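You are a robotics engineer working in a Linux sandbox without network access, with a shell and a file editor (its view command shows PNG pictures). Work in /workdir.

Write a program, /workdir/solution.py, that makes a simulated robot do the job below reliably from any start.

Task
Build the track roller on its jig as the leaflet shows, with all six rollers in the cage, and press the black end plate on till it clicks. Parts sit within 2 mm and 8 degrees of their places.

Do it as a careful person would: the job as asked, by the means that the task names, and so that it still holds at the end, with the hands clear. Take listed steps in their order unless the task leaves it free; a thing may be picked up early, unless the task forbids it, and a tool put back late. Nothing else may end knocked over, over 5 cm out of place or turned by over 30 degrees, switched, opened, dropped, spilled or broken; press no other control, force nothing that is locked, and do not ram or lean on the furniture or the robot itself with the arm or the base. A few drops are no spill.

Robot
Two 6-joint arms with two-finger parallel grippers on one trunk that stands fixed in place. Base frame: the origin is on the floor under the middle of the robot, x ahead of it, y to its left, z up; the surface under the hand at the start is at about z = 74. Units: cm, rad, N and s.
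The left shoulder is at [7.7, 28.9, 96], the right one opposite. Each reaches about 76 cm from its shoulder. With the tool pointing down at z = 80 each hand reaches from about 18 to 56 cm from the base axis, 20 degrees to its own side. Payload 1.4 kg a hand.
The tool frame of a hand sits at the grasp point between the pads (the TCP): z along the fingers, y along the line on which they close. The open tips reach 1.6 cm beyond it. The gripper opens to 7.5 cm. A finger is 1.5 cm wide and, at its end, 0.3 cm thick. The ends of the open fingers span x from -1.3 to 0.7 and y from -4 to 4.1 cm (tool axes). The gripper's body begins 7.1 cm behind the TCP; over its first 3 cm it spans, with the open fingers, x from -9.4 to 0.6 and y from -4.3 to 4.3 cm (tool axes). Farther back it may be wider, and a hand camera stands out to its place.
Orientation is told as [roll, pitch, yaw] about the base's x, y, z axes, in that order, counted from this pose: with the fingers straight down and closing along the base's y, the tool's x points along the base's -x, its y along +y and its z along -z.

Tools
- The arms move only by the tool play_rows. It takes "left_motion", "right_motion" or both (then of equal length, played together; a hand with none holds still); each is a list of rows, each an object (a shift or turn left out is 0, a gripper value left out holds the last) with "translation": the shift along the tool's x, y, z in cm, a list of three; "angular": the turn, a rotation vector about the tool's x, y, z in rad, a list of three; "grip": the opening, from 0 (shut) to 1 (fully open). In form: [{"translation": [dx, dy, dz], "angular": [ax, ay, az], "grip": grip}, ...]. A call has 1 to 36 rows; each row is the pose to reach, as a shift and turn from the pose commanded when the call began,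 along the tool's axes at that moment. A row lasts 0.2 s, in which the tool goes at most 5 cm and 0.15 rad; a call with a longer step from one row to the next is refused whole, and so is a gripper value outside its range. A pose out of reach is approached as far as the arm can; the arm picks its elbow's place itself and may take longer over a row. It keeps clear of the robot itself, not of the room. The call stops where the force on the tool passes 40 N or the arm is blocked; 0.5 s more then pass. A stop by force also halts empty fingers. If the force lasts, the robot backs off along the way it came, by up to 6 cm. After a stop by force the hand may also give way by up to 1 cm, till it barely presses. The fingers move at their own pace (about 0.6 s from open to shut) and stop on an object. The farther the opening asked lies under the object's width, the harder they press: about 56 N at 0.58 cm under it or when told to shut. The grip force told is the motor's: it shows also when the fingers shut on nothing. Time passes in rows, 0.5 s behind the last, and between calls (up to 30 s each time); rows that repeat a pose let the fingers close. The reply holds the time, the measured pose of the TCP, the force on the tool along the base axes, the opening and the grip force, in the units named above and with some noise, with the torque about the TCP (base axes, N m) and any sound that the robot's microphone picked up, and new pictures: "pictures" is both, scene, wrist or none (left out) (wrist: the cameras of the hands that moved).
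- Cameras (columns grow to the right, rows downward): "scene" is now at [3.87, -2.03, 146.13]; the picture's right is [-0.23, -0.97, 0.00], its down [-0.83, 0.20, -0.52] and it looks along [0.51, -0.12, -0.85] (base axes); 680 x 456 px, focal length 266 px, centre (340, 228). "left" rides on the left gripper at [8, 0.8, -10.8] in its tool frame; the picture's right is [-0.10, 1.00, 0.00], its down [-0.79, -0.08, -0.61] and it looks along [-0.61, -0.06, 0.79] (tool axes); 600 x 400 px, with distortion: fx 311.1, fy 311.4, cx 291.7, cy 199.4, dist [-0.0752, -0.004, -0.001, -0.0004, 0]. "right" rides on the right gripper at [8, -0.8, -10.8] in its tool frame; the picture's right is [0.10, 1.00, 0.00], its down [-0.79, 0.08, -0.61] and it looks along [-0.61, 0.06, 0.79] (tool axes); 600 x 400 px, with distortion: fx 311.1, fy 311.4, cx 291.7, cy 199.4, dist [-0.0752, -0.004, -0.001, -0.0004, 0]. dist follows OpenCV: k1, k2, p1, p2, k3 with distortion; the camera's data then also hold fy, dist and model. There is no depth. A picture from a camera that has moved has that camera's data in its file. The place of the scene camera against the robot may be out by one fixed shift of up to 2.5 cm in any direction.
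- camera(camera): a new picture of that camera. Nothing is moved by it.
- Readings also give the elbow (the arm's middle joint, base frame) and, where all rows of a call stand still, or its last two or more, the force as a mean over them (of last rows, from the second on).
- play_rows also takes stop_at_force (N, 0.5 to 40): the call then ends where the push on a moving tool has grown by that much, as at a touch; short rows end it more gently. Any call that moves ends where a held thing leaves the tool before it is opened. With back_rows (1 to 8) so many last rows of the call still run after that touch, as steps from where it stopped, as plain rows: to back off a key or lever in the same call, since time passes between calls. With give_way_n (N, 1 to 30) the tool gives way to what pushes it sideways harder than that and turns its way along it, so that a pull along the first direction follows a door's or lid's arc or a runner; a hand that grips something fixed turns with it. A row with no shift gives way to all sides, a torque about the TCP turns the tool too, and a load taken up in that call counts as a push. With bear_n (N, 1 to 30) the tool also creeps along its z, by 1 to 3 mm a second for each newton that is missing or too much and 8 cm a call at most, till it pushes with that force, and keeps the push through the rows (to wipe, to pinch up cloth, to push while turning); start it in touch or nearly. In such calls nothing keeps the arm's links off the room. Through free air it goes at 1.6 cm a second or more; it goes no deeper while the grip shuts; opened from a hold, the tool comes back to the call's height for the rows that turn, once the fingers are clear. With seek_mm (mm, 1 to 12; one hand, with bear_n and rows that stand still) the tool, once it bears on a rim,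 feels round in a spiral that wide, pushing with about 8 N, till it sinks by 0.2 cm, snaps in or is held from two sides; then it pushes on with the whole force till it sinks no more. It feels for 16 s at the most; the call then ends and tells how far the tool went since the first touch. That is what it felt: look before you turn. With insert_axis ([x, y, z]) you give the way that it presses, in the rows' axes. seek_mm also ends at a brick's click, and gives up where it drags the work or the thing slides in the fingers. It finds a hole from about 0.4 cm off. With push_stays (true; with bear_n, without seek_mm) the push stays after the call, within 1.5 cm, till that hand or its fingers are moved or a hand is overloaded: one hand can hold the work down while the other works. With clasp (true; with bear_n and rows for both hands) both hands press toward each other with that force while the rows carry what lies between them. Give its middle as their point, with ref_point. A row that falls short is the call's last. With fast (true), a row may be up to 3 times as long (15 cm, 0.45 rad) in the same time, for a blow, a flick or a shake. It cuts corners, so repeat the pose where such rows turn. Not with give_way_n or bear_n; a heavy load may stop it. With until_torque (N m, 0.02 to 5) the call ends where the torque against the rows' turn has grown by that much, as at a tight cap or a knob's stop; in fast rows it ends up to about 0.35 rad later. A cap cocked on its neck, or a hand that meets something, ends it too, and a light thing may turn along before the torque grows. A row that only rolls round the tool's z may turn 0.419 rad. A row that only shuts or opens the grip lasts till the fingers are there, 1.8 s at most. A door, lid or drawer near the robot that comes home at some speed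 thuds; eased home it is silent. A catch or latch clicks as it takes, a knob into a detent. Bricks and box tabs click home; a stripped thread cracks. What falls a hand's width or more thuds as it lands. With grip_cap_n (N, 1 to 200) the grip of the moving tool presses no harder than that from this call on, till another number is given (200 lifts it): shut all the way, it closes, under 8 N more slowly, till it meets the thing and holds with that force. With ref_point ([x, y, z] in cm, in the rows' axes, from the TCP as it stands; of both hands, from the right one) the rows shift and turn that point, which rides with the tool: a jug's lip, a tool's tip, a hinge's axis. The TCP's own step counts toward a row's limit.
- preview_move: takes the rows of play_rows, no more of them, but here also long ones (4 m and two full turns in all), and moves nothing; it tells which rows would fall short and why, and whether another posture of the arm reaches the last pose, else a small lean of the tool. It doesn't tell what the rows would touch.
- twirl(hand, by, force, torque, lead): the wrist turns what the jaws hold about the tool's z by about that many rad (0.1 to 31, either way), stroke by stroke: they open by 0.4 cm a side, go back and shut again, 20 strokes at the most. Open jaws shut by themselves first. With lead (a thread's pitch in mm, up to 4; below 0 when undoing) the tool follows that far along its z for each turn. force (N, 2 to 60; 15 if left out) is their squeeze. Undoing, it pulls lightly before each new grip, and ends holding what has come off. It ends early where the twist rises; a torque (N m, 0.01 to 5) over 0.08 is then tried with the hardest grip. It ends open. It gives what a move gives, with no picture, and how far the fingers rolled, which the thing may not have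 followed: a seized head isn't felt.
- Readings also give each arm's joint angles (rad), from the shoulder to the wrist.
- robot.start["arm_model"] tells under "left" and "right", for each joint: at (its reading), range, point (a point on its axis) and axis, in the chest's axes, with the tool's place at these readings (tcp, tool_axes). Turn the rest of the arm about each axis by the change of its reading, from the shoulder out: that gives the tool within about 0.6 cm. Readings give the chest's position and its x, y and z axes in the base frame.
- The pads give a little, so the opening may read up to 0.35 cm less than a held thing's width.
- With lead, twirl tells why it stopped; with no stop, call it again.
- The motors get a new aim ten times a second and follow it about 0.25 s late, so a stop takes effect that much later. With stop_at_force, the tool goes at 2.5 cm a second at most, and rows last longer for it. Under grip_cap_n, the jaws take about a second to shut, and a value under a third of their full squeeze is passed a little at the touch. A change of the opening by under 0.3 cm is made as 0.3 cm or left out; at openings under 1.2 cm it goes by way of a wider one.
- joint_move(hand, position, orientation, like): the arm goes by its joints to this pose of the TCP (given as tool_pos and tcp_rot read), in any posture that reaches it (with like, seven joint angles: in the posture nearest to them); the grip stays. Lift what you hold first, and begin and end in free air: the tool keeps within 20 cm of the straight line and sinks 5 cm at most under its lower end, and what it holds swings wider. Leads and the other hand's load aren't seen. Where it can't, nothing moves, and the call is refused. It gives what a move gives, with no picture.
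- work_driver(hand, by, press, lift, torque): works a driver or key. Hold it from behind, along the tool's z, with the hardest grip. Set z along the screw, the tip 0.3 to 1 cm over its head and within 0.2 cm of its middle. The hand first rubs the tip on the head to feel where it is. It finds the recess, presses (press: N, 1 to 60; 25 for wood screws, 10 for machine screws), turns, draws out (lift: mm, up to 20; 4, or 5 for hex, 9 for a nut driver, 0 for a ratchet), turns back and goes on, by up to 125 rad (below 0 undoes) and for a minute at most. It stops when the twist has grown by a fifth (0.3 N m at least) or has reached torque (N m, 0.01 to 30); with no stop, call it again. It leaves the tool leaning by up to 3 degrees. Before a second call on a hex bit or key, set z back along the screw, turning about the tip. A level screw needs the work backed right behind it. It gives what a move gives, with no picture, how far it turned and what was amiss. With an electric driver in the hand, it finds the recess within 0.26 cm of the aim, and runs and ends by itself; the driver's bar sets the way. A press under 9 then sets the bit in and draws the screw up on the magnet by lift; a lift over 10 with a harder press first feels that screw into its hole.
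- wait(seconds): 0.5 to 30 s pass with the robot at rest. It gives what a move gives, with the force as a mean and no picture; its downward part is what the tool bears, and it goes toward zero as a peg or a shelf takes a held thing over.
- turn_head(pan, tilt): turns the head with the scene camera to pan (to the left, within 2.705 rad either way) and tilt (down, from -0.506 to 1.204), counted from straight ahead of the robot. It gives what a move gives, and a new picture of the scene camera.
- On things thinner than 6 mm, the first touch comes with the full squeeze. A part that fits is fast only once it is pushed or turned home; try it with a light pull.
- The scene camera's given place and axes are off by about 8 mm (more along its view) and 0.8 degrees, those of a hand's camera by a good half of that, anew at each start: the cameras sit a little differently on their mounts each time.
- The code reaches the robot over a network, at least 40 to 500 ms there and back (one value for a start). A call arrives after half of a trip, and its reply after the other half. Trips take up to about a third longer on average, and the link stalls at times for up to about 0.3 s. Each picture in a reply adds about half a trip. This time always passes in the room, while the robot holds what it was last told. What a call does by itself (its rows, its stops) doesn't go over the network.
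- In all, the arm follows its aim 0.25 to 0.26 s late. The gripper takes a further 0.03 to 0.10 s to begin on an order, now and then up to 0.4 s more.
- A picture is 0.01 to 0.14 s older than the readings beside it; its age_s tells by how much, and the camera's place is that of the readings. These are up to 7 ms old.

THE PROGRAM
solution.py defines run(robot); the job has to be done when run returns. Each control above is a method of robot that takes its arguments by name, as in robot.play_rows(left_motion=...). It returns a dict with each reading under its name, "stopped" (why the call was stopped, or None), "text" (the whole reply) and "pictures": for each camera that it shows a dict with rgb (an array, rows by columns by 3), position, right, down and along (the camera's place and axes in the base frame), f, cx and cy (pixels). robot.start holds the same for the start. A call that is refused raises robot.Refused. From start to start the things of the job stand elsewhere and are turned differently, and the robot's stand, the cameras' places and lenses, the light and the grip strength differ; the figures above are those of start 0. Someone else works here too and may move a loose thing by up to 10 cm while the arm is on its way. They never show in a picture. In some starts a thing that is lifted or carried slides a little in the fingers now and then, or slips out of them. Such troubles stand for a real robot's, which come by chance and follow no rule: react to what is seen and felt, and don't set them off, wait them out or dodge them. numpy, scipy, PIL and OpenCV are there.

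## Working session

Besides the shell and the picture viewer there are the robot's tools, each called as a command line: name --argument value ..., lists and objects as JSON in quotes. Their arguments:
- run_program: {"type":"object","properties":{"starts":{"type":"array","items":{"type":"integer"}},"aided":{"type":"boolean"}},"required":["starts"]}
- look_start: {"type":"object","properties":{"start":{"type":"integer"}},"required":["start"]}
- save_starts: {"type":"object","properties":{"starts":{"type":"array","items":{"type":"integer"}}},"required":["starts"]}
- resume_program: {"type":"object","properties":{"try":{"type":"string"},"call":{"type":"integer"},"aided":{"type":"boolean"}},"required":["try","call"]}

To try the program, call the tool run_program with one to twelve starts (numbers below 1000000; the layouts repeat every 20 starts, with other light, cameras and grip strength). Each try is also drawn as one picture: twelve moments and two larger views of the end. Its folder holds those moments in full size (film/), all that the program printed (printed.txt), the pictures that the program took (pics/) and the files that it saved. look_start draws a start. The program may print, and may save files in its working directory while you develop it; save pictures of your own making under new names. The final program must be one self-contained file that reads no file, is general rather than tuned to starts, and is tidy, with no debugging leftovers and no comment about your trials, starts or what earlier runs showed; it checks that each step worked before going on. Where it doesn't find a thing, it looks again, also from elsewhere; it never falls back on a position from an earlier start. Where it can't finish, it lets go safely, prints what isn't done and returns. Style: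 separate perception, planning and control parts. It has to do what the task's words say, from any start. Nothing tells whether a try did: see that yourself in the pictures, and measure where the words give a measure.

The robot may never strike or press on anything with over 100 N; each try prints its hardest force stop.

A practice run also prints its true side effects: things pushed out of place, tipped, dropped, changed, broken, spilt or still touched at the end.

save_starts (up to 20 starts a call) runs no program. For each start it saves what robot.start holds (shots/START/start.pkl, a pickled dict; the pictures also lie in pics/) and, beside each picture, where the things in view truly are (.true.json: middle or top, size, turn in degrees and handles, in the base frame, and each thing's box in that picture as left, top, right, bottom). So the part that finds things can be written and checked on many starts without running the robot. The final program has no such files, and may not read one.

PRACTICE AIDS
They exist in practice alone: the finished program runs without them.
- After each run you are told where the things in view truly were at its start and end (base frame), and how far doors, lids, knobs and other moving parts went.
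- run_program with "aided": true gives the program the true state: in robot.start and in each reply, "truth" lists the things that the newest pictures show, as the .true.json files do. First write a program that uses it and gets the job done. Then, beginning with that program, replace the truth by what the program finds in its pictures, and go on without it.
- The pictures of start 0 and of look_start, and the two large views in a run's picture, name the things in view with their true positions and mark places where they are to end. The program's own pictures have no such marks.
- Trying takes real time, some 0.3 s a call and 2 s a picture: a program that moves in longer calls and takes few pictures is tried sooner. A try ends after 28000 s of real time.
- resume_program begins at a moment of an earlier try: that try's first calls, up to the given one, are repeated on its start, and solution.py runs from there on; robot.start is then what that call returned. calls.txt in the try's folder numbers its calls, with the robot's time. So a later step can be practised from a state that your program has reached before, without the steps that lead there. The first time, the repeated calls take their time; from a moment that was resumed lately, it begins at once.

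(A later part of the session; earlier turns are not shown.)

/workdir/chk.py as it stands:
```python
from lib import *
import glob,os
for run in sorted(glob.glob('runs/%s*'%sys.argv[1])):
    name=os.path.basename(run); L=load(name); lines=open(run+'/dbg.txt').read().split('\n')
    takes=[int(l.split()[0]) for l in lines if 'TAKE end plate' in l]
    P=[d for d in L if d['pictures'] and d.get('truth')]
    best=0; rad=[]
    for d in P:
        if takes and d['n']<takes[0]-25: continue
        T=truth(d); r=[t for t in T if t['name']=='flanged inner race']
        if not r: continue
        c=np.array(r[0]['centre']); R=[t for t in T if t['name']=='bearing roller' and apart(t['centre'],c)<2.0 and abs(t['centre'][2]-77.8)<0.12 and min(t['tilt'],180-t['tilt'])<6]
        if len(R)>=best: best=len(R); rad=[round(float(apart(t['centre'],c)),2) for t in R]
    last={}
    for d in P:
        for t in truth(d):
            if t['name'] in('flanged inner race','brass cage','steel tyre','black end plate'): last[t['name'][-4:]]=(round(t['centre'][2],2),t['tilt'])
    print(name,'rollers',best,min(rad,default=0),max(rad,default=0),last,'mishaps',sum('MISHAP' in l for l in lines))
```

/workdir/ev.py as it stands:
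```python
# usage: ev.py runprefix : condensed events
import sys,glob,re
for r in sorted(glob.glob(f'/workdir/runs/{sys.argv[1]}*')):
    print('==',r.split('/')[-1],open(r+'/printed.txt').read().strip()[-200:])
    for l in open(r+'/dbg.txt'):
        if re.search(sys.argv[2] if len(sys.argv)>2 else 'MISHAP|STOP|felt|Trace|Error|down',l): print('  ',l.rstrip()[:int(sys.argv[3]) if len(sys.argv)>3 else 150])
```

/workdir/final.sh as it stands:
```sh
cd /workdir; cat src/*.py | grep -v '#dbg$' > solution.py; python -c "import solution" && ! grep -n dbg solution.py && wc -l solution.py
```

run_program --starts '[1440,1454,1457,1442,1443,1448,1453,1446,1452,1441,1474,1450]' --aided true

```text
start 1440: the program ran to its end; ended at 1247 s after 464 calls; force stops 0; side effects: none; picture: runs/042_start1440/film.png
truly, at the start (base frame, cm): flanged inner race middle [52.4, 16.5, 75.8], turned -125.0 degrees; brass cage middle [50.9, -0.3, 74.9], turned -179.0 degrees; steel tyre middle [56.6, -10.3, 75.2], turned 2.0 degrees; bearing roller middle [33.3, -2.2, 75.0], turned -107.0 degrees; bearing roller middle [56.3, 5.4, 75.0], turned 36.0 degrees; bearing roller middle [41.4, 8.9, 75.0], turned -5.0 degrees; bearing roller middle [60.7, -29.3, 75.0], turned 150.0 degrees; bearing roller middle [26.9, -22.4, 75.0], turned -19.0 degrees; bearing roller middle [35.5, -10.6, 75.0], turned -127.0 degrees; black end plate middle [54.2, -20.5, 74.4], turned 48.0 degrees; roller block middle [42.3, -20.0, 74.6], turned -90.0 degrees; green steel type middle [44.9, -35.3, 77.0], turned -90.0 degrees; purple steel type middle [49.7, -35.3, 77.0], turned -90.0 degrees; red steel type middle [44.9, -39.7, 77.0], turned 0.0 degrees; green hose plug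 middle [33.9, 28.9, 74.7], turned -180.0 degrees; type block middle [47.3, -37.5, 75.1], turned -90.0 degrees
truly, at the end (base frame, cm): flanged inner race middle [43.8, -6.5, 77.8], turned -158.0 degrees; brass cage middle [43.8, -6.5, 77.4], turned 150.0 degrees; steel tyre middle [43.8, -6.5, 77.7], turned 11.0 degrees; bearing roller middle [43.8, -4.8, 77.8], turned -149.0 degrees; bearing roller middle [45.2, -5.7, 77.8], turned -109.0 degrees; bearing roller middle [42.3, -5.7, 77.8], turned -15.0 degrees; bearing roller middle [42.4, -7.4, 77.8], turned 177.0 degrees; bearing roller middle [43.8, -8.2, 77.8], turned -161.0 degrees; bearing roller middle [45.3, -7.4, 77.8], turned 69.0 degrees; black end plate middle [43.8, -6.5, 79.3], turned 78.0 degrees; red hose plug middle [38.4, 41.9, 74.7], turned -180.0 degrees; red steel type middle [44.9, -39.7, 77.0], turned 0.0 degrees; green hose plug middle [33.9, 28.9, 74.7], turned -180.0 degrees; green steel type middle [44.9, -35.3, 77.0], turned -90.0 degrees; type block middle [47.3, -37.5, 75.1], turned -90.0 degrees; white steel type middle [49.7, -39.7, 77.0], turned -180.0 degrees
The track roller is built.

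start 1454: the program ran to its end; ended at 1488 s after 559 calls; force stops 0; side effects: none; picture: runs/042_start1454/film.png
truly, at the start (base frame, cm): flanged inner race middle [37.8, 1.2, 75.8], turned 70.0 degrees; brass cage middle [49.0, 23.3, 74.9], turned -5.0 degrees; steel tyre middle [62.4, 4.3, 75.2], turned -165.0 degrees; bearing roller middle [32.3, -5.1, 75.0], turned 101.0 degrees; bearing roller middle [36.7, -12.1, 75.0], turned 63.0 degrees; bearing roller middle [46.2, -19.1, 75.0], turned 104.0 degrees; bearing roller middle [48.9, -3.7, 74.6], turned 179.0 degrees; bearing roller middle [55.8, 6.9, 75.0], turned -15.0 degrees; bearing roller middle [54.0, 15.8, 75.0], turned 26.0 degrees; black end plate middle [63.3, -7.1, 74.4], turned -46.0 degrees; roller block middle [47.3, -10.0, 74.6], turned -90.0 degrees; green steel type middle [49.9, -25.3, 77.0], turned -90.0 degrees; red steel type middle [49.9, -29.7, 77.0], turned 0.0 degrees; purple steel type middle [54.7, -25.3, 77.0], turned -90.0 degrees; type block middle [52.3, -27.5, 75.1], turned -90.0 degrees; white steel type middle [54.7, -29.7, 77.0], turned -180.0 degrees
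truly, at the end (base frame, cm): flanged inner race middle [48.8, 3.5, 77.8], turned 70.0 degrees; steel tyre middle [48.8, 3.5, 77.7], turned -165.0 degrees; black end plate middle [48.8, 3.5, 79.3], turned -37.0 degrees; green hose plug middle [38.9, 38.9, 74.7], turned -180.0 degrees; red hose plug middle [43.4, 51.9, 74.7], turned -180.0 degrees; blue hose plug middle [47.9, 36.4, 74.7], turned -180.0 degrees; blue steel type middle [49.9, -56.3, 77.0], turned 0.0 degrees; orange steel type middle [49.9, -60.7, 77.0], turned -90.0 degrees; yellow hose plug middle [52.4, 49.9, 74.7], turned -180.0 degrees; red steel type middle [49.9, -29.7, 77.0], turned 0.0 degrees; type block middle [52.3, -58.5, 75.1], turned -90.0 degrees; yellow steel type middle [54.7, -56.3, 77.0], turned -90.0 degrees
The track roller is built.

start 1457: the program ran to its end; ended at 1484 s after 552 calls; force stops 0; side effects: none; picture: runs/042_start1457/film.png
truly, at the start (base frame, cm): flanged inner race middle [45.9, 18.7, 75.8], turned -10.0 degrees; brass cage middle [40.5, -13.8, 74.9], turned -120.0 degrees; steel tyre middle [57.4, 10.8, 75.2], turned -57.0 degrees; bearing roller middle [33.2, -9.8, 75.0], turned 89.0 degrees; bearing roller middle [45.7, -20.5, 75.0], turned -162.0 degrees; bearing roller middle [53.6, -13.4, 75.0], turned -125.0 degrees; bearing roller middle [37.0, 11.1, 75.0], turned 168.0 degrees; bearing roller middle [33.9, 3.9, 75.0], turned 67.0 degrees; bearing roller middle [33.7, -0.9, 75.0], turned -76.0 degrees; black end plate middle [28.7, 7.0, 74.4], turned -75.0 degrees; blue hose plug middle [18.8, 27.8, 74.7], turned -135.0 degrees; roller block middle [51.1, -5.4, 74.6], turned -45.0 degrees; leaflet middle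 [61.1, 30.6, 87.3], turned -41.0 degrees
truly, at the end (base frame, cm): flanged inner race middle [42.6, 5.2, 77.8], turned -60.0 degrees; steel tyre middle [42.6, 5.3, 77.7], turned -77.0 degrees; black end plate middle [42.6, 5.2, 79.3], turned -85.0 degrees; hose chart middle [27.0, 65.9, 87.3], turned -45.0 degrees; blue hose plug middle [18.8, 27.8, 74.7], turned -135.0 degrees
The track roller is built.

start 1442: the program ran to its end; ended at 1413 s after 476 calls; force stops 0; side effects: none; picture: runs/042_start1442/film.png
truly, at the start (base frame, cm): flanged inner race middle [23.1, -4.2, 75.8], turned 9.0 degrees; brass cage middle [27.1, 9.2, 74.9], turned 0.0 degrees; steel tyre middle [43.6, 14.6, 75.2], turned -7.0 degrees; bearing roller middle [50.3, 5.2, 75.0], turned -9.0 degrees; bearing roller middle [46.6, -4.9, 75.0], turned 47.0 degrees; bearing roller middle [45.8, -12.5, 75.0], turned 32.0 degrees; bearing roller middle [38.8, 5.4, 74.6], turned -12.0 degrees; bearing roller middle [40.1, -20.6, 75.0], turned 65.0 degrees; black end plate middle [44.7, 1.2, 74.4], turned -108.0 degrees; roller block middle [32.3, -15.0, 74.6], turned -90.0 degrees; red hose plug middle [28.4, 46.9, 74.7], turned -180.0 degrees; green steel type middle [34.9, -30.3, 77.0], turned -90.0 degrees; yellow hose plug middle [37.4, 44.9, 74.7], turned -180.0 degrees; green hose plug middle [23.9, 33.9, 74.7], turned -180.0 degrees; purple steel type middle [39.7, -30.3, 77.0], turned -90.0 degrees; blue hose plug middle [32.9, 31.4, 74.7], turned -180.0 degrees
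truly, at the end (base frame, cm): flanged inner race middle [33.8, -1.5, 77.8], turned 59.0 degrees; brass cage middle [33.8, -1.5, 77.4], turned 30.0 degrees; steel tyre middle [33.9, -1.5, 77.7], turned -38.0 degrees; bearing roller middle [35.3, -0.6, 77.8], turned 159.0 degrees; bearing roller middle [32.4, -0.7, 77.8], turned -92.0 degrees; bearing roller middle [33.9, -3.2, 77.8], turned -148.0 degrees; bearing roller middle [32.4, -2.4, 77.8], turned 19.0 degrees; bearing roller middle [35.3, -2.3, 77.8], turned 79.0 degrees; bearing roller middle [33.9, 0.2, 77.8], turned 14.0 degrees; black end plate middle [33.8, -1.5, 79.3], turned -99.0 degrees; red hose plug middle [28.4, 46.9, 74.7], turned -180.0 degrees; green hose plug middle [23.9, 33.9, 74.7], turned -180.0 degrees; red steel type middle [34.9, -34.7, 77.0], turned 0.0 degrees; blue steel type middle [34.9, -61.3, 77.0], turned 0.0 degrees; yellow hose plug middle [37.4, 44.9, 74.7], turned -180.0 degrees; green steel type middle [34.9, -30.3, 77.0], turned -90.0 degrees
The track roller is built.

start 1443: the program ran to its end; ended at 1233 s after 479 calls; force stops 0; side effects: none; picture: runs/042_start1443/film.png
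truly, at the start (base frame, cm): flanged inner race middle [33.6, 6.6, 75.8], turned -96.0 degrees; brass cage middle [18.5, 1.7, 74.9], turned 23.0 degrees; steel tyre middle [38.4, 19.1, 75.2], turned 153.0 degrees; bearing roller middle [44.1, 11.5, 75.0], turned -61.0 degrees; bearing roller middle [28.4, -12.7, 74.6], turned 80.0 degrees; bearing roller middle [26.7, 1.7, 75.0], turned 40.0 degrees; bearing roller middle [29.3, 18.7, 75.0], turned -102.0 degrees; bearing roller middle [25.8, -16.9, 75.0], turned -141.0 degrees; bearing roller middle [37.5, 12.3, 75.0], turned -9.0 degrees; black end plate middle [23.1, 10.8, 74.4], turned 65.0 degrees; roller block middle [36.7, -12.9, 74.6], turned -79.0 degrees; blue hose plug middle [32.9, 31.4, 74.7], turned -180.0 degrees; green hose plug middle [23.9, 33.9, 74.7], turned -180.0 degrees; green steel type middle [34.9, -30.3, 77.0], turned -90.0 degrees; purple steel type middle [39.7, -30.3, 77.0], turned -90.0 degrees; type block middle [37.3, -32.5, 75.1], turned -90.0 degrees
truly, at the end (base frame, cm): flanged inner race middle [33.8, -1.5, 77.8], turned -66.0 degrees; steel tyre middle [33.9, -1.5, 77.7], turned 154.0 degrees; black end plate middle [33.8, -1.5, 79.3], turned 165.0 degrees; red hose plug middle [28.4, 46.9, 74.7], turned -180.0 degrees; green hose plug middle [23.9, 33.9, 74.7], turned -180.0 degrees; red steel type middle [34.9, -34.7, 77.0], turned 0.0 degrees; blue steel type middle [34.9, -61.3, 77.0], turned 0.0 degrees; yellow hose plug middle [37.4, 44.9, 74.7], turned -180.0 degrees; green steel type middle [34.9, -30.3, 77.0], turned -90.0 degrees; white steel type middle [39.7, -34.7, 77.0], turned -180.0 degrees; orange steel type middle [34.9, -65.7, 77.0], turned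 -90.0 degrees; blue hose plug middle [32.9, 31.4, 74.7], turned -180.0 degrees; yellow steel type middle [39.7, -61.3, 77.0], turned -90.0 degrees; type block middle [37.3, -32.5, 75.1], turned -90.0 degrees; type block middle [37.3, -63.5, 75.1], turned -90.0 degrees; purple steel type middle [39.7, -30.3, 77.0], turned -90.0 degrees
The track roller is built.

start 1448: the program ran to its end; ended at 1348 s after 497 calls; force stops 0; side effects: none; picture: runs/042_start1448/film.png
truly, at the start (base frame, cm): flanged inner race middle [46.5, 6.4, 75.8], turned 95.0 degrees; brass cage middle [26.0, -10.4, 74.9], turned 97.0 degrees; steel tyre middle [39.4, 17.4, 75.2], turned 73.0 degrees; bearing roller middle [35.9, -13.4, 74.6], turned -180.0 degrees; bearing roller middle [21.6, -3.5, 75.0], turned 96.0 degrees; bearing roller middle [49.5, -7.6, 75.0], turned 97.0 degrees; bearing roller middle [25.8, -3.8, 75.0], turned -120.0 degrees; bearing roller middle [45.8, -23.9, 75.0], turned 104.0 degrees; bearing roller middle [56.2, -11.5, 75.0], turned -179.0 degrees; black end plate middle [25.1, -23.2, 74.4], turned -53.0 degrees; roller block middle [37.3, -20.0, 74.6], turned -90.0 degrees; green steel type middle [39.9, -35.3, 77.0], turned -90.0 degrees; purple steel type middle [44.7, -35.3, 77.0], turned -90.0 degrees; red steel type middle [39.9, -39.7, 77.0], turned 0.0 degrees; type block middle [42.3, -37.5, 75.1], turned -90.0 degrees; white steel type middle [44.7, -39.7, 77.0], turned -180.0 degrees
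truly, at the end (base frame, cm): flanged inner race middle [38.8, -6.5, 77.8], turned 74.0 degrees; brass cage middle [38.8, -6.5, 77.4], turned 148.0 degrees; steel tyre middle [38.9, -6.6, 77.7], turned 42.0 degrees; bearing roller middle [37.3, -7.3, 77.8], turned 158.0 degrees; bearing roller middle [37.4, -5.7, 77.8], turned -169.0 degrees; bearing roller middle [40.3, -7.4, 77.8], turned 145.0 degrees; bearing roller middle [38.9, -4.9, 77.8], turned -166.0 degrees; black end plate middle [38.8, -6.5, 79.3], turned -93.0 degrees; red hose plug middle [33.4, 41.9, 74.7], turned -180.0 degrees; green hose plug middle [28.9, 28.9, 74.7], turned -180.0 degrees; red steel type middle [39.9, -39.7, 77.0], turned 0.0 degrees; green steel type middle [39.9, -35.3, 77.0], turned -90.0 degrees; yellow hose plug middle [42.4, 39.9, 74.7], turned -180.0 degrees; white steel type middle [44.7, -39.7, 77.0], turned -180.0 degrees; type block middle [42.3, -37.5, 75.1], turned -90.0 degrees; blue steel type middle [39.9, -66.3, 77.0], turned 0.0 degrees
The track roller is built.

start 1453: the program ran to its end; ended at 1299 s after 509 calls; force stops 0; side effects: none; picture: runs/042_start1453/film.png
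truly, at the start (base frame, cm): flanged inner race middle [20.7, -12.2, 75.8], turned 69.0 degrees; brass cage middle [43.7, 21.0, 74.9], turned 18.0 degrees; steel tyre middle [41.3, 30.7, 75.2], turned 60.0 degrees; bearing roller middle [47.4, 12.3, 75.0], turned 94.0 degrees; bearing roller middle [48.9, -12.8, 75.0], turned 150.0 degrees; bearing roller middle [26.2, 4.8, 75.0], turned -75.0 degrees; bearing roller middle [33.8, 21.9, 75.0], turned -161.0 degrees; bearing roller middle [29.2, 16.5, 75.0], turned 178.0 degrees; bearing roller middle [40.1, 8.4, 74.6], turned 89.0 degrees; black end plate middle [45.0, -5.4, 74.4], turned -149.0 degrees; roller block middle [32.3, -5.0, 74.6], turned -90.0 degrees; blue hose plug middle [32.9, 41.4, 74.7], turned -180.0 degrees; green steel type middle [34.9, -20.3, 77.0], turned -90.0 degrees; purple steel type middle [39.7, -20.3, 77.0], turned -90.0 degrees; green hose plug middle [23.9, 43.9, 74.7], turned -180.0 degrees; red steel type middle [34.9, -24.7, 77.0], turned 0.0 degrees
truly, at the end (base frame, cm): flanged inner race middle [33.8, 8.5, 77.8], turned -72.0 degrees; brass cage middle [33.8, 8.5, 77.4], turned -30.0 degrees; steel tyre middle [33.8, 8.5, 77.7], turned 39.0 degrees; bearing roller middle [33.8, 10.2, 77.8], turned -86.0 degrees; bearing roller middle [32.3, 9.4, 77.8], turned -174.0 degrees; bearing roller middle [35.3, 9.3, 77.8], turned 44.0 degrees; bearing roller middle [32.3, 7.7, 77.8], turned 108.0 degrees; bearing roller middle [33.9, 6.8, 77.8], turned 167.0 degrees; bearing roller middle [35.3, 7.6, 77.8], turned 131.0 degrees; black end plate middle [33.8, 8.5, 79.3], turned 161.0 degrees; green hose plug middle [23.9, 43.9, 74.7], turned -180.0 degrees; blue steel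 type middle [34.9, -51.3, 77.0], turned 0.0 degrees; red hose plug middle [28.4, 56.9, 74.7], turned -180.0 degrees; blue hose plug middle [32.9, 41.4, 74.7], turned -180.0 degrees; orange steel type middle [34.9, -55.7, 77.0], turned -90.0 degrees; yellow steel type middle [39.7, -51.3, 77.0], turned -90.0 degrees
The track roller is built.

start 1446: the program ran to its end; ended at 1187 s after 409 calls; force stops 0; side effects: none; picture: runs/042_start1446/film.png
truly, at the start (base frame, cm): flanged inner race middle [34.2, 4.6, 75.8], turned -137.0 degrees; brass cage middle [19.9, 2.6, 74.9], turned 46.0 degrees; steel tyre middle [41.7, -15.4, 75.2], turned -160.0 degrees; bearing roller middle [40.6, -25.0, 75.0], turned -15.0 degrees; bearing roller middle [23.6, -37.0, 75.0], turned -79.0 degrees; bearing roller middle [41.4, 2.9, 75.0], turned -12.0 degrees; bearing roller middle [48.6, 1.1, 75.0], turned -42.0 degrees; bearing roller middle [21.7, -21.5, 75.0], turned 40.0 degrees; bearing roller middle [41.5, -34.2, 75.0], turned -81.0 degrees; black end plate middle [47.3, -23.7, 74.4], turned 98.0 degrees; green steel type middle [34.9, -40.3, 77.0], turned -90.0 degrees; purple steel type middle [39.7, -40.3, 77.0], turned -90.0 degrees; red steel type middle [34.9, -44.7, 77.0], turned 0.0 degrees; white steel type middle [39.7, -44.7, 77.0], turned -180.0 degrees; type block middle [37.3, -42.5, 75.1], turned -90.0 degrees; roller block middle [32.3, -25.0, 74.6], turned -90.0 degrees
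truly, at the end (base frame, cm): flanged inner race middle [33.8, -11.5, 77.8], turned -166.0 degrees; brass cage middle [33.8, -11.5, 77.4], turned 28.0 degrees; steel tyre middle [33.8, -11.4, 77.7], turned -101.0 degrees; bearing roller middle [33.7, -13.1, 77.8], turned -88.0 degrees; black end plate middle [33.8, -11.5, 79.3], turned 78.0 degrees; red steel type middle [34.9, -44.7, 77.0], turned 0.0 degrees; green steel type middle [34.9, -40.3, 77.0], turned -90.0 degrees; red hose plug middle [28.4, 36.9, 74.7], turned -180.0 degrees; white steel type middle [39.7, -44.7, 77.0], turned -180.0 degrees; type block middle [37.3, -42.5, 75.1], turned -90.0 degrees; purple steel type middle [39.7, -40.3, 77.0], turned -90.0 degrees; yellow hose plug middle [37.4, 34.9, 74.7], turned -180.0 degrees; green hose plug middle [23.9, 23.9, 74.7], turned -180.0 degrees; roller block middle [32.3, -25.0, 74.6], turned -90.0 degrees; blue steel type middle [34.9, -71.3, 77.0], turned 0.0 degrees; brass wedge middle [45.8, -63.0, 77.2], turned -90.0 degrees
The track roller is built.

start 1452: the program ran to its end; ended at 1418 s after 551 calls; force stops 0; side effects: none; picture: runs/042_start1452/film.png
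truly, at the start (base frame, cm): flanged inner race middle [23.1, 27.4, 75.8], turned 24.0 degrees; brass cage middle [33.5, 21.0, 74.9], turned 107.0 degrees; steel tyre middle [33.4, 32.8, 75.2], turned 135.0 degrees; bearing roller middle [23.1, 18.5, 75.0], turned -96.0 degrees; bearing roller middle [38.7, 19.8, 75.0], turned 130.0 degrees; bearing roller middle [42.8, 9.7, 75.0], turned 101.0 degrees; bearing roller middle [41.2, 1.6, 75.0], turned 1.0 degrees; bearing roller middle [35.6, 11.8, 75.8], turned 55.0 degrees; bearing roller middle [46.3, -0.3, 75.0], turned -100.0 degrees; black end plate middle [18.7, -2.0, 74.4], turned -68.0 degrees; roller block middle [32.3, -5.0, 74.6], turned -90.0 degrees; blue hose plug middle [32.9, 41.4, 74.7], turned -180.0 degrees; green steel type middle [34.9, -20.3, 77.0], turned -90.0 degrees; green hose plug middle [23.9, 43.9, 74.7], turned -180.0 degrees; purple steel type middle [39.7, -20.3, 77.0], turned -90.0 degrees; red steel type middle [34.9, -24.7, 77.0], turned 0.0 degrees
truly, at the end (base frame, cm): flanged inner race middle [33.8, 8.5, 77.8], turned -95.0 degrees; steel tyre middle [33.7, 8.5, 77.7], turned 138.0 degrees; black end plate middle [33.8, 8.5, 79.3], turned 172.0 degrees; green hose plug middle [23.9, 43.9, 74.7], turned -180.0 degrees; blue steel type middle [34.9, -51.3, 77.0], turned 0.0 degrees; red hose plug middle [28.4, 56.9, 74.7], turned -180.0 degrees; orange steel type middle [34.9, -55.7, 77.0], turned -90.0 degrees; blue hose plug middle [32.9, 41.4, 74.7], turned -180.0 degrees; yellow steel type middle [39.7, -51.3, 77.0], turned -90.0 degrees; type block middle [37.3, -53.5, 75.1], turned -90.0 degrees; yellow hose plug middle [37.4, 54.9, 74.7], turned -180.0 degrees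; brass wedge middle [45.8, -43.0, 77.2], turned -90.0 degrees; red steel type middle [34.9, -24.7, 77.0], turned 0.0 degrees; wedge block middle [45.8, -43.0, 75.2], turned -90.0 degrees; white steel type middle [39.7, -24.7, 77.0], turned -180.0 degrees; green steel type middle [34.9, -20.3, 77.0], turned -90.0 degrees
The track roller is built.

start 1441: the program ran to its end; ended at 1315 s after 510 calls; force stops 0; side effects: none; picture: runs/042_start1441/film.png
truly, at the start (base frame, cm): flanged inner race middle [32.2, 5.3, 75.8], turned -36.0 degrees; brass cage middle [52.5, -11.0, 74.9], turned 32.0 degrees; steel tyre middle [47.8, 15.3, 75.2], turned -150.0 degrees; bearing roller middle [51.0, -3.3, 75.0], turned 135.0 degrees; bearing roller middle [33.4, -10.2, 75.0], turned -81.0 degrees; bearing roller middle [41.2, 7.7, 75.0], turned -9.0 degrees; bearing roller middle [54.6, -2.2, 75.0], turned 38.0 degrees; bearing roller middle [28.4, 15.5, 75.0], turned -64.0 degrees; bearing roller middle [50.3, -22.9, 75.0], turned -50.0 degrees; black end plate middle [29.9, -19.7, 74.4], turned -41.0 degrees; green steel type middle [44.9, -30.3, 77.0], turned -90.0 degrees; roller block middle [42.3, -15.0, 74.6], turned -90.0 degrees; red steel type middle [44.9, -34.7, 77.0], turned 0.0 degrees; purple steel type middle [49.7, -30.3, 77.0], turned -90.0 degrees; type block middle [47.3, -32.5, 75.1], turned -90.0 degrees; white steel type middle [49.7, -34.7, 77.0], turned -180.0 degrees
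truly, at the end (base frame, cm): flanged inner race middle [43.8, -1.5, 77.8], turned -137.0 degrees; brass cage middle [43.8, -1.5, 77.4], turned 30.0 degrees; steel tyre middle [43.8, -1.5, 77.7], turned -161.0 degrees; bearing roller middle [45.2, -2.3, 77.8], turned -176.0 degrees; bearing roller middle [43.8, 0.1, 77.8], turned 158.0 degrees; bearing roller middle [42.3, -2.3, 77.8], turned 140.0 degrees; bearing roller middle [42.3, -0.7, 77.8], turned -83.0 degrees; bearing roller middle [43.8, -3.2, 77.8], turned -105.0 degrees; black end plate middle [43.8, -1.5, 79.3], turned -151.0 degrees; red hose plug middle [38.4, 46.9, 74.7], turned -180.0 degrees; green hose plug middle [33.9, 33.9, 74.7], turned -180.0 degrees; red steel type middle [44.9, -34.7, 77.0], turned 0.0 degrees; blue steel type middle [44.9, -61.3, 77.0], turned 0.0 degrees; green steel type middle [44.9, -30.3, 77.0], turned -90.0 degrees; yellow hose plug middle [47.4, 44.9, 74.7], turned -180.0 degrees; blue hose plug middle [42.9, 31.4, 74.7], turned -180.0 degrees
The track roller is built.

start 1474: the program ran to its end; ended at 1543 s after 578 calls; force stops 0; side effects: none; picture: runs/042_start1474/film.png
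truly, at the start (base frame, cm): flanged inner race middle [37.8, 1.2, 75.8], turned 70.0 degrees; brass cage middle [48.9, 23.3, 74.9], turned -5.0 degrees; steel tyre middle [62.4, 4.3, 75.2], turned -165.0 degrees; bearing roller middle [32.3, -5.1, 75.0], turned 101.0 degrees; bearing roller middle [36.7, -12.1, 75.0], turned 63.0 degrees; bearing roller middle [46.2, -19.0, 75.0], turned 104.0 degrees; bearing roller middle [48.9, -3.7, 74.6], turned 179.0 degrees; bearing roller middle [55.8, 6.9, 75.0], turned -15.0 degrees; bearing roller middle [54.0, 15.8, 75.0], turned 26.0 degrees; black end plate middle [63.3, -7.1, 74.4], turned -46.0 degrees; roller block middle [47.3, -10.0, 74.6], turned -90.0 degrees; green steel type middle [49.9, -25.3, 77.0], turned -90.0 degrees; red steel type middle [49.9, -29.7, 77.0], turned 0.0 degrees; purple steel type middle [54.7, -25.3, 77.0], turned -90.0 degrees; type block middle [52.3, -27.5, 75.1], turned -90.0 degrees; green hose plug middle [38.9, 38.9, 74.7], turned -180.0 degrees
truly, at the end (base frame, cm): flanged inner race middle [48.8, 3.5, 77.8], turned 80.0 degrees; steel tyre middle [48.9, 3.5, 77.7], turned -175.0 degrees; black end plate middle [48.8, 3.5, 79.3], turned -37.0 degrees; green hose plug middle [38.9, 38.9, 74.7], turned -180.0 degrees; red hose plug middle [43.4, 51.9, 74.7], turned -180.0 degrees; blue hose plug middle [47.9, 36.4, 74.7], turned -180.0 degrees; blue steel type middle [49.9, -56.3, 77.0], turned 0.0 degrees; orange steel type middle [49.9, -60.7, 77.0], turned -90.0 degrees; yellow hose plug middle [52.4, 49.9, 74.7], turned -180.0 degrees; red steel type middle [49.9, -29.7, 77.0], turned 0.0 degrees; type block middle [52.3, -58.5, 75.1], turned -90.0 degrees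; yellow steel type middle [54.7, -56.3, 77.0], turned -90.0 degrees
The track roller is built.

start 1450: the program ran to its end; ended at 1447 s after 556 calls; force stops 0; side effects: none; picture: runs/042_start1450/film.png
truly, at the start (base frame, cm): flanged inner race middle [56.7, 12.2, 75.8], turned 175.0 degrees; brass cage middle [30.5, 23.9, 74.9], turned -51.0 degrees; steel tyre middle [49.8, 21.0, 75.2], turned -103.0 degrees; bearing roller middle [26.3, 10.5, 75.0], turned -31.0 degrees; bearing roller middle [41.9, 27.3, 75.0], turned 70.0 degrees; bearing roller middle [46.5, 9.8, 75.8], turned 39.0 degrees; bearing roller middle [39.3, 5.2, 75.8], turned 36.0 degrees; bearing roller middle [35.1, 5.7, 75.0], turned 13.0 degrees; bearing roller middle [37.2, -18.0, 75.0], turned 86.0 degrees; black end plate middle [31.1, -2.8, 74.4], turned -139.0 degrees; roller block middle [42.3, -5.0, 74.6], turned -90.0 degrees; green steel type middle [44.9, -20.3, 77.0], turned -90.0 degrees; red steel type middle [44.9, -24.7, 77.0], turned 0.0 degrees; purple steel type middle [49.7, -20.3, 77.0], turned -90.0 degrees; type block middle [47.3, -22.5, 75.1], turned -90.0 degrees; white steel type middle [49.7, -24.7, 77.0], turned -180.0 degrees
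truly, at the end (base frame, cm): flanged inner race middle [43.8, 8.5, 77.8], turned 162.0 degrees; steel tyre middle [43.8, 8.5, 77.7], turned -73.0 degrees; black end plate middle [43.8, 8.5, 79.3], turned -169.0 degrees; green hose plug middle [33.9, 43.9, 74.7], turned -180.0 degrees; red hose plug middle [38.4, 56.9, 74.7], turned -180.0 degrees; blue steel type middle [44.9, -51.3, 77.0], turned 0.0 degrees; blue hose plug middle [42.9, 41.4, 74.7], turned -180.0 degrees; orange steel type middle [44.9, -55.7, 77.0], turned -90.0 degrees; type block middle [47.3, -53.5, 75.1], turned -90.0 degrees; yellow hose plug middle [47.4, 54.9, 74.7], turned -180.0 degrees; yellow steel type middle [49.7, -51.3, 77.0], turned -90.0 degrees; red steel type middle [44.9, -24.7, 77.0], turned 0.0 degrees; brass wedge middle [55.8, -43.0, 77.2], turned -90.0 degrees; green steel type middle [44.9, -20.3, 77.0], turned -90.0 degrees
The track roller is built.
```

```bash
cd /workdir; python chk.py 042; python ev.py 042 'MISHAP|STOP|Trace|Error|RESCUE|SHOVE|TURN'; python tol.py 042
```

```text
042_start1440 rollers 6 1.61 1.75 {'race': (77.8, 0), 'cage': (77.4, 0), 'tyre': (77.7, 0), 'late': (79.3, 0)} mishaps 0
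042_start1441 rollers 6 1.6 1.7 {'race': (77.8, 0), 'cage': (77.4, 0), 'tyre': (77.7, 0), 'late': (79.3, 0)} mishaps 0
042_start1442 rollers 6 1.61 1.75 {'race': (77.8, 0), 'cage': (77.4, 0), 'tyre': (77.7, 0), 'late': (79.3, 0)} mishaps 0
042_start1443 rollers 6 1.61 1.75 {'race': (77.8, 0), 'cage': (77.4, 0), 'tyre': (77.7, 0), 'late': (79.3, 0)} mishaps 0
042_start1446 rollers 6 1.6 1.8 {'race': (77.8, 0), 'cage': (77.4, 0), 'tyre': (77.7, 0), 'late': (79.3, 0)} mishaps 0
042_start1448 rollers 6 1.6 1.75 {'race': (77.8, 0), 'cage': (77.4, 0), 'tyre': (77.7, 0), 'late': (79.3, 0)} mishaps 0
042_start1450 rollers 6 1.6 1.75 {'race': (77.8, 0), 'cage': (77.4, 0), 'tyre': (77.7, 0), 'late': (79.3, 0)} mishaps 2
042_start1452 rollers 6 1.6 1.84 {'race': (77.8, 0), 'cage': (77.4, 0), 'tyre': (77.7, 0), 'late': (79.3, 0)} mishaps 2
042_start1453 rollers 6 1.7 1.75 {'race': (77.8, 0), 'cage': (77.4, 0), 'tyre': (77.7, 0), 'late': (79.3, 0)} mishaps 2
042_start1454 rollers 6 1.61 1.7 {'race': (77.8, 0), 'cage': (77.4, 0), 'tyre': (77.7, 0), 'late': (79.3, 0)} mishaps 0
042_start1457 rollers 6 1.65 1.75 {'race': (77.8, 0), 'cage': (77.4, 0), 'tyre': (77.7, 0), 'late': (79.3, 0)} mishaps 1
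042_start1474 rollers 6 1.66 1.75 {'race': (77.8, 0), 'cage': (77.4, 0), 'tyre': (77.7, 0), 'late': (79.3, 0)} mishaps 0
== 042_start1440 The track roller is built.
   406 TURN -4.02 1.60 [-0.6 0.2 -0.7]
== 042_start1441 The track roller is built.
== 042_start1442 The track roller is built.
== 042_start1443 The track roller is built.
== 042_start1446 The track roller is built.
== 042_start1448 The track roller is built.
== 042_start1450 The track roller is built.
   118 MISHAP the inner race is no longer there
   345 STOPPED stopped in row 18 (left hand): the held thing left the tool; the commanded pose is now the measured one
   345 MISHAP the roller left the fingers
== 042_start1452 The track roller is built.
   80 STOPPED stopped in row 7 (left hand): the held thing left the tool; the commanded pose is now the measured one
   80 MISHAP the roller left the fingers
   162 STOPPED stopped in row 8 (left hand): the held thing left the tool; the commanded pose is now the measured one
   162 MISHAP the tyre left the fingers
== 042_start1453 The track roller is built.
   418 MISHAP the end plate is no longer there
   428 MISHAP the end plate is no longer there
== 042_start1454 The track roller is built.
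== 042_start1457 The track roller is built.
   234 MISHAP the roller is no longer there
== 042_start1474 The track roller is built.
042_start1440 462 465 cage turn 0.0 cage off 0.00 tyre off 0.00 roller vs jig 0.09 vs cage turn 0.09 vs cage 0.09 tilt 0
042_start1441 456 511 cage turn 0.0 cage off 0.00 tyre off 0.00 roller vs jig 0.11 vs cage turn 0.11 vs cage 0.11 tilt 0
042_start1442 474 477 cage turn 0.0 cage off 0.00 tyre off 0.10 roller vs jig 0.11 vs cage turn 0.11 vs cage 0.11 tilt 0
042_start1443 477 480 cage turn 1.0 cage off 0.00 tyre off 0.10 roller vs jig 0.09 vs cage turn 0.11 vs cage 0.11 tilt 0
042_start1446 407 410 cage turn -2.0 cage off 0.00 tyre off 0.10 roller vs jig 0.18 vs cage turn 0.15 vs cage 0.15 tilt 0
042_start1448 495 498 cage turn -2.0 cage off 0.00 tyre off 0.14 roller vs jig 0.12 vs cage turn 0.09 vs cage 0.09 tilt 0
042_start1450 554 557 cage turn 1.0 cage off 0.10 tyre off 0.00 roller vs jig 0.09 vs cage turn 0.11 vs cage 0.11 tilt 0
042_start1452 511 552 cage turn 1.0 cage off 0.00 tyre off 0.10 roller vs jig 0.18 vs cage turn 0.18 vs cage 0.18 tilt 0
042_start1453 507 510 cage turn 0.0 cage off 0.00 tyre off 0.00 roller vs jig 0.11 vs cage turn 0.11 vs cage 0.11 tilt 0
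042_start1454 557 560 cage turn 0.0 cage off 0.00 tyre off 0.00 roller vs jig 0.08 vs cage turn 0.08 vs cage 0.08 tilt 0
042_start1457 499 553 cage turn -0.0 cage off 0.00 tyre off 0.10 roller vs jig 0.10 vs cage turn 0.10 vs cage 0.10 tilt 0
042_start1474 553 579 cage turn 0.0 cage off 0.10 tyre off 0.00 roller vs jig 0.11 vs cage turn 0.11 vs cage 0.18 tilt 0
```

```bash
cd /workdir; python wrapfmt.py; sh final.sh; cp solution.py bak/final_b.py; awk 'length>100' solution.py; grep -n "dbg\|truth\|pickle\|open(" solution.py | grep -v "hand.open\|def open"; wc -l solution.py; python -m pyflakes solution.py 2>&1 | head; python -c "import solution"; cat six.py
```

```text
2927 solution.py
2927 solution.py
python3.13: No module named pyflakes
# usage: six.py RUNPREFIX : for unaided runs, the last steep view of the open cage, and the last view of the work
from lib import *
import os,re
AX={0:(43.8,-6.5),1:(43.8,-1.5),2:(33.8,-1.5),3:(33.8,-1.5),4:(33.8,-6.5),5:(43.8,3.5),6:(33.8,-11.5),7:(38.8,3.5),8:(38.8,-6.5),9:(38.8,-1.5),10:(43.8,8.5),11:(43.8,8.5),12:(33.8,8.5),13:(33.8,8.5),14:(48.8,3.5),15:(43.8,8.5),16:(38.8,-1.5),17:(42.6,5.2),18:None,19:(33.8,-1.5)}
ims=[]
for run in sorted(glob.glob('runs/%s*'%sys.argv[1])):
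    s=int(run.split('start')[1]); ax=AX[s%20] or tuple(map(float,sys.argv[2:4])); J=upright(np.r_[ax,74],np.pi/4*(s%20==17)); got=[]
    for f in sorted(glob.glob(run+'/pics/*[tT].json'),key=lambda f:-int(os.path.basename(f).split('_')[0])):
        p=json.load(open(f)); P=np.r_[ax,78.5]; e=np.array(p['position']); dist=np.linalg.norm(e-P)
        if not 15<dist<29 or apart(e,P)>0.35*dist: continue
        p['rgb']=np.array(Image.open(f[:-4]+'png').convert('RGB')); v=View(p,stated_pose(p)); c=v.pixels(P)
        if abs(c[0]-292)>50 or not 60<c[1]<190: continue
        fit=sight_jig_roughly(v,J,anywhere=True)
        if fit is None: continue
        v.pose=J@invert(fit.pose)@v.pose; v=View(p,v.pose); c=v.pixels(P); k=311/dist*3.6
        ring=v.pixels(P+np.array([0,0,1.2])+2.15*spoke(np.arange(24)*np.pi/12)); ring=v.pixels(P+np.multiply.outer([1.6,1.8,2.0],spoke(np.arange(90)*np.pi/45))); dark=1-(v.sample(v.brass,ring)>0.5).mean()
        im=label(draw(p['rgb'],[],box=(*(c-k),*(c+k)),sc=220/2/k),'%d/%s'%(s,os.path.basename(f)[:3]))
        if not got: got.append(im)
        elif dark<0.97: got.insert(0,im); break
    ims+=[cv2.resize(i,(220,220)) for i in (got+got)[:2]]
mont(ims,'a.png',8)
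```

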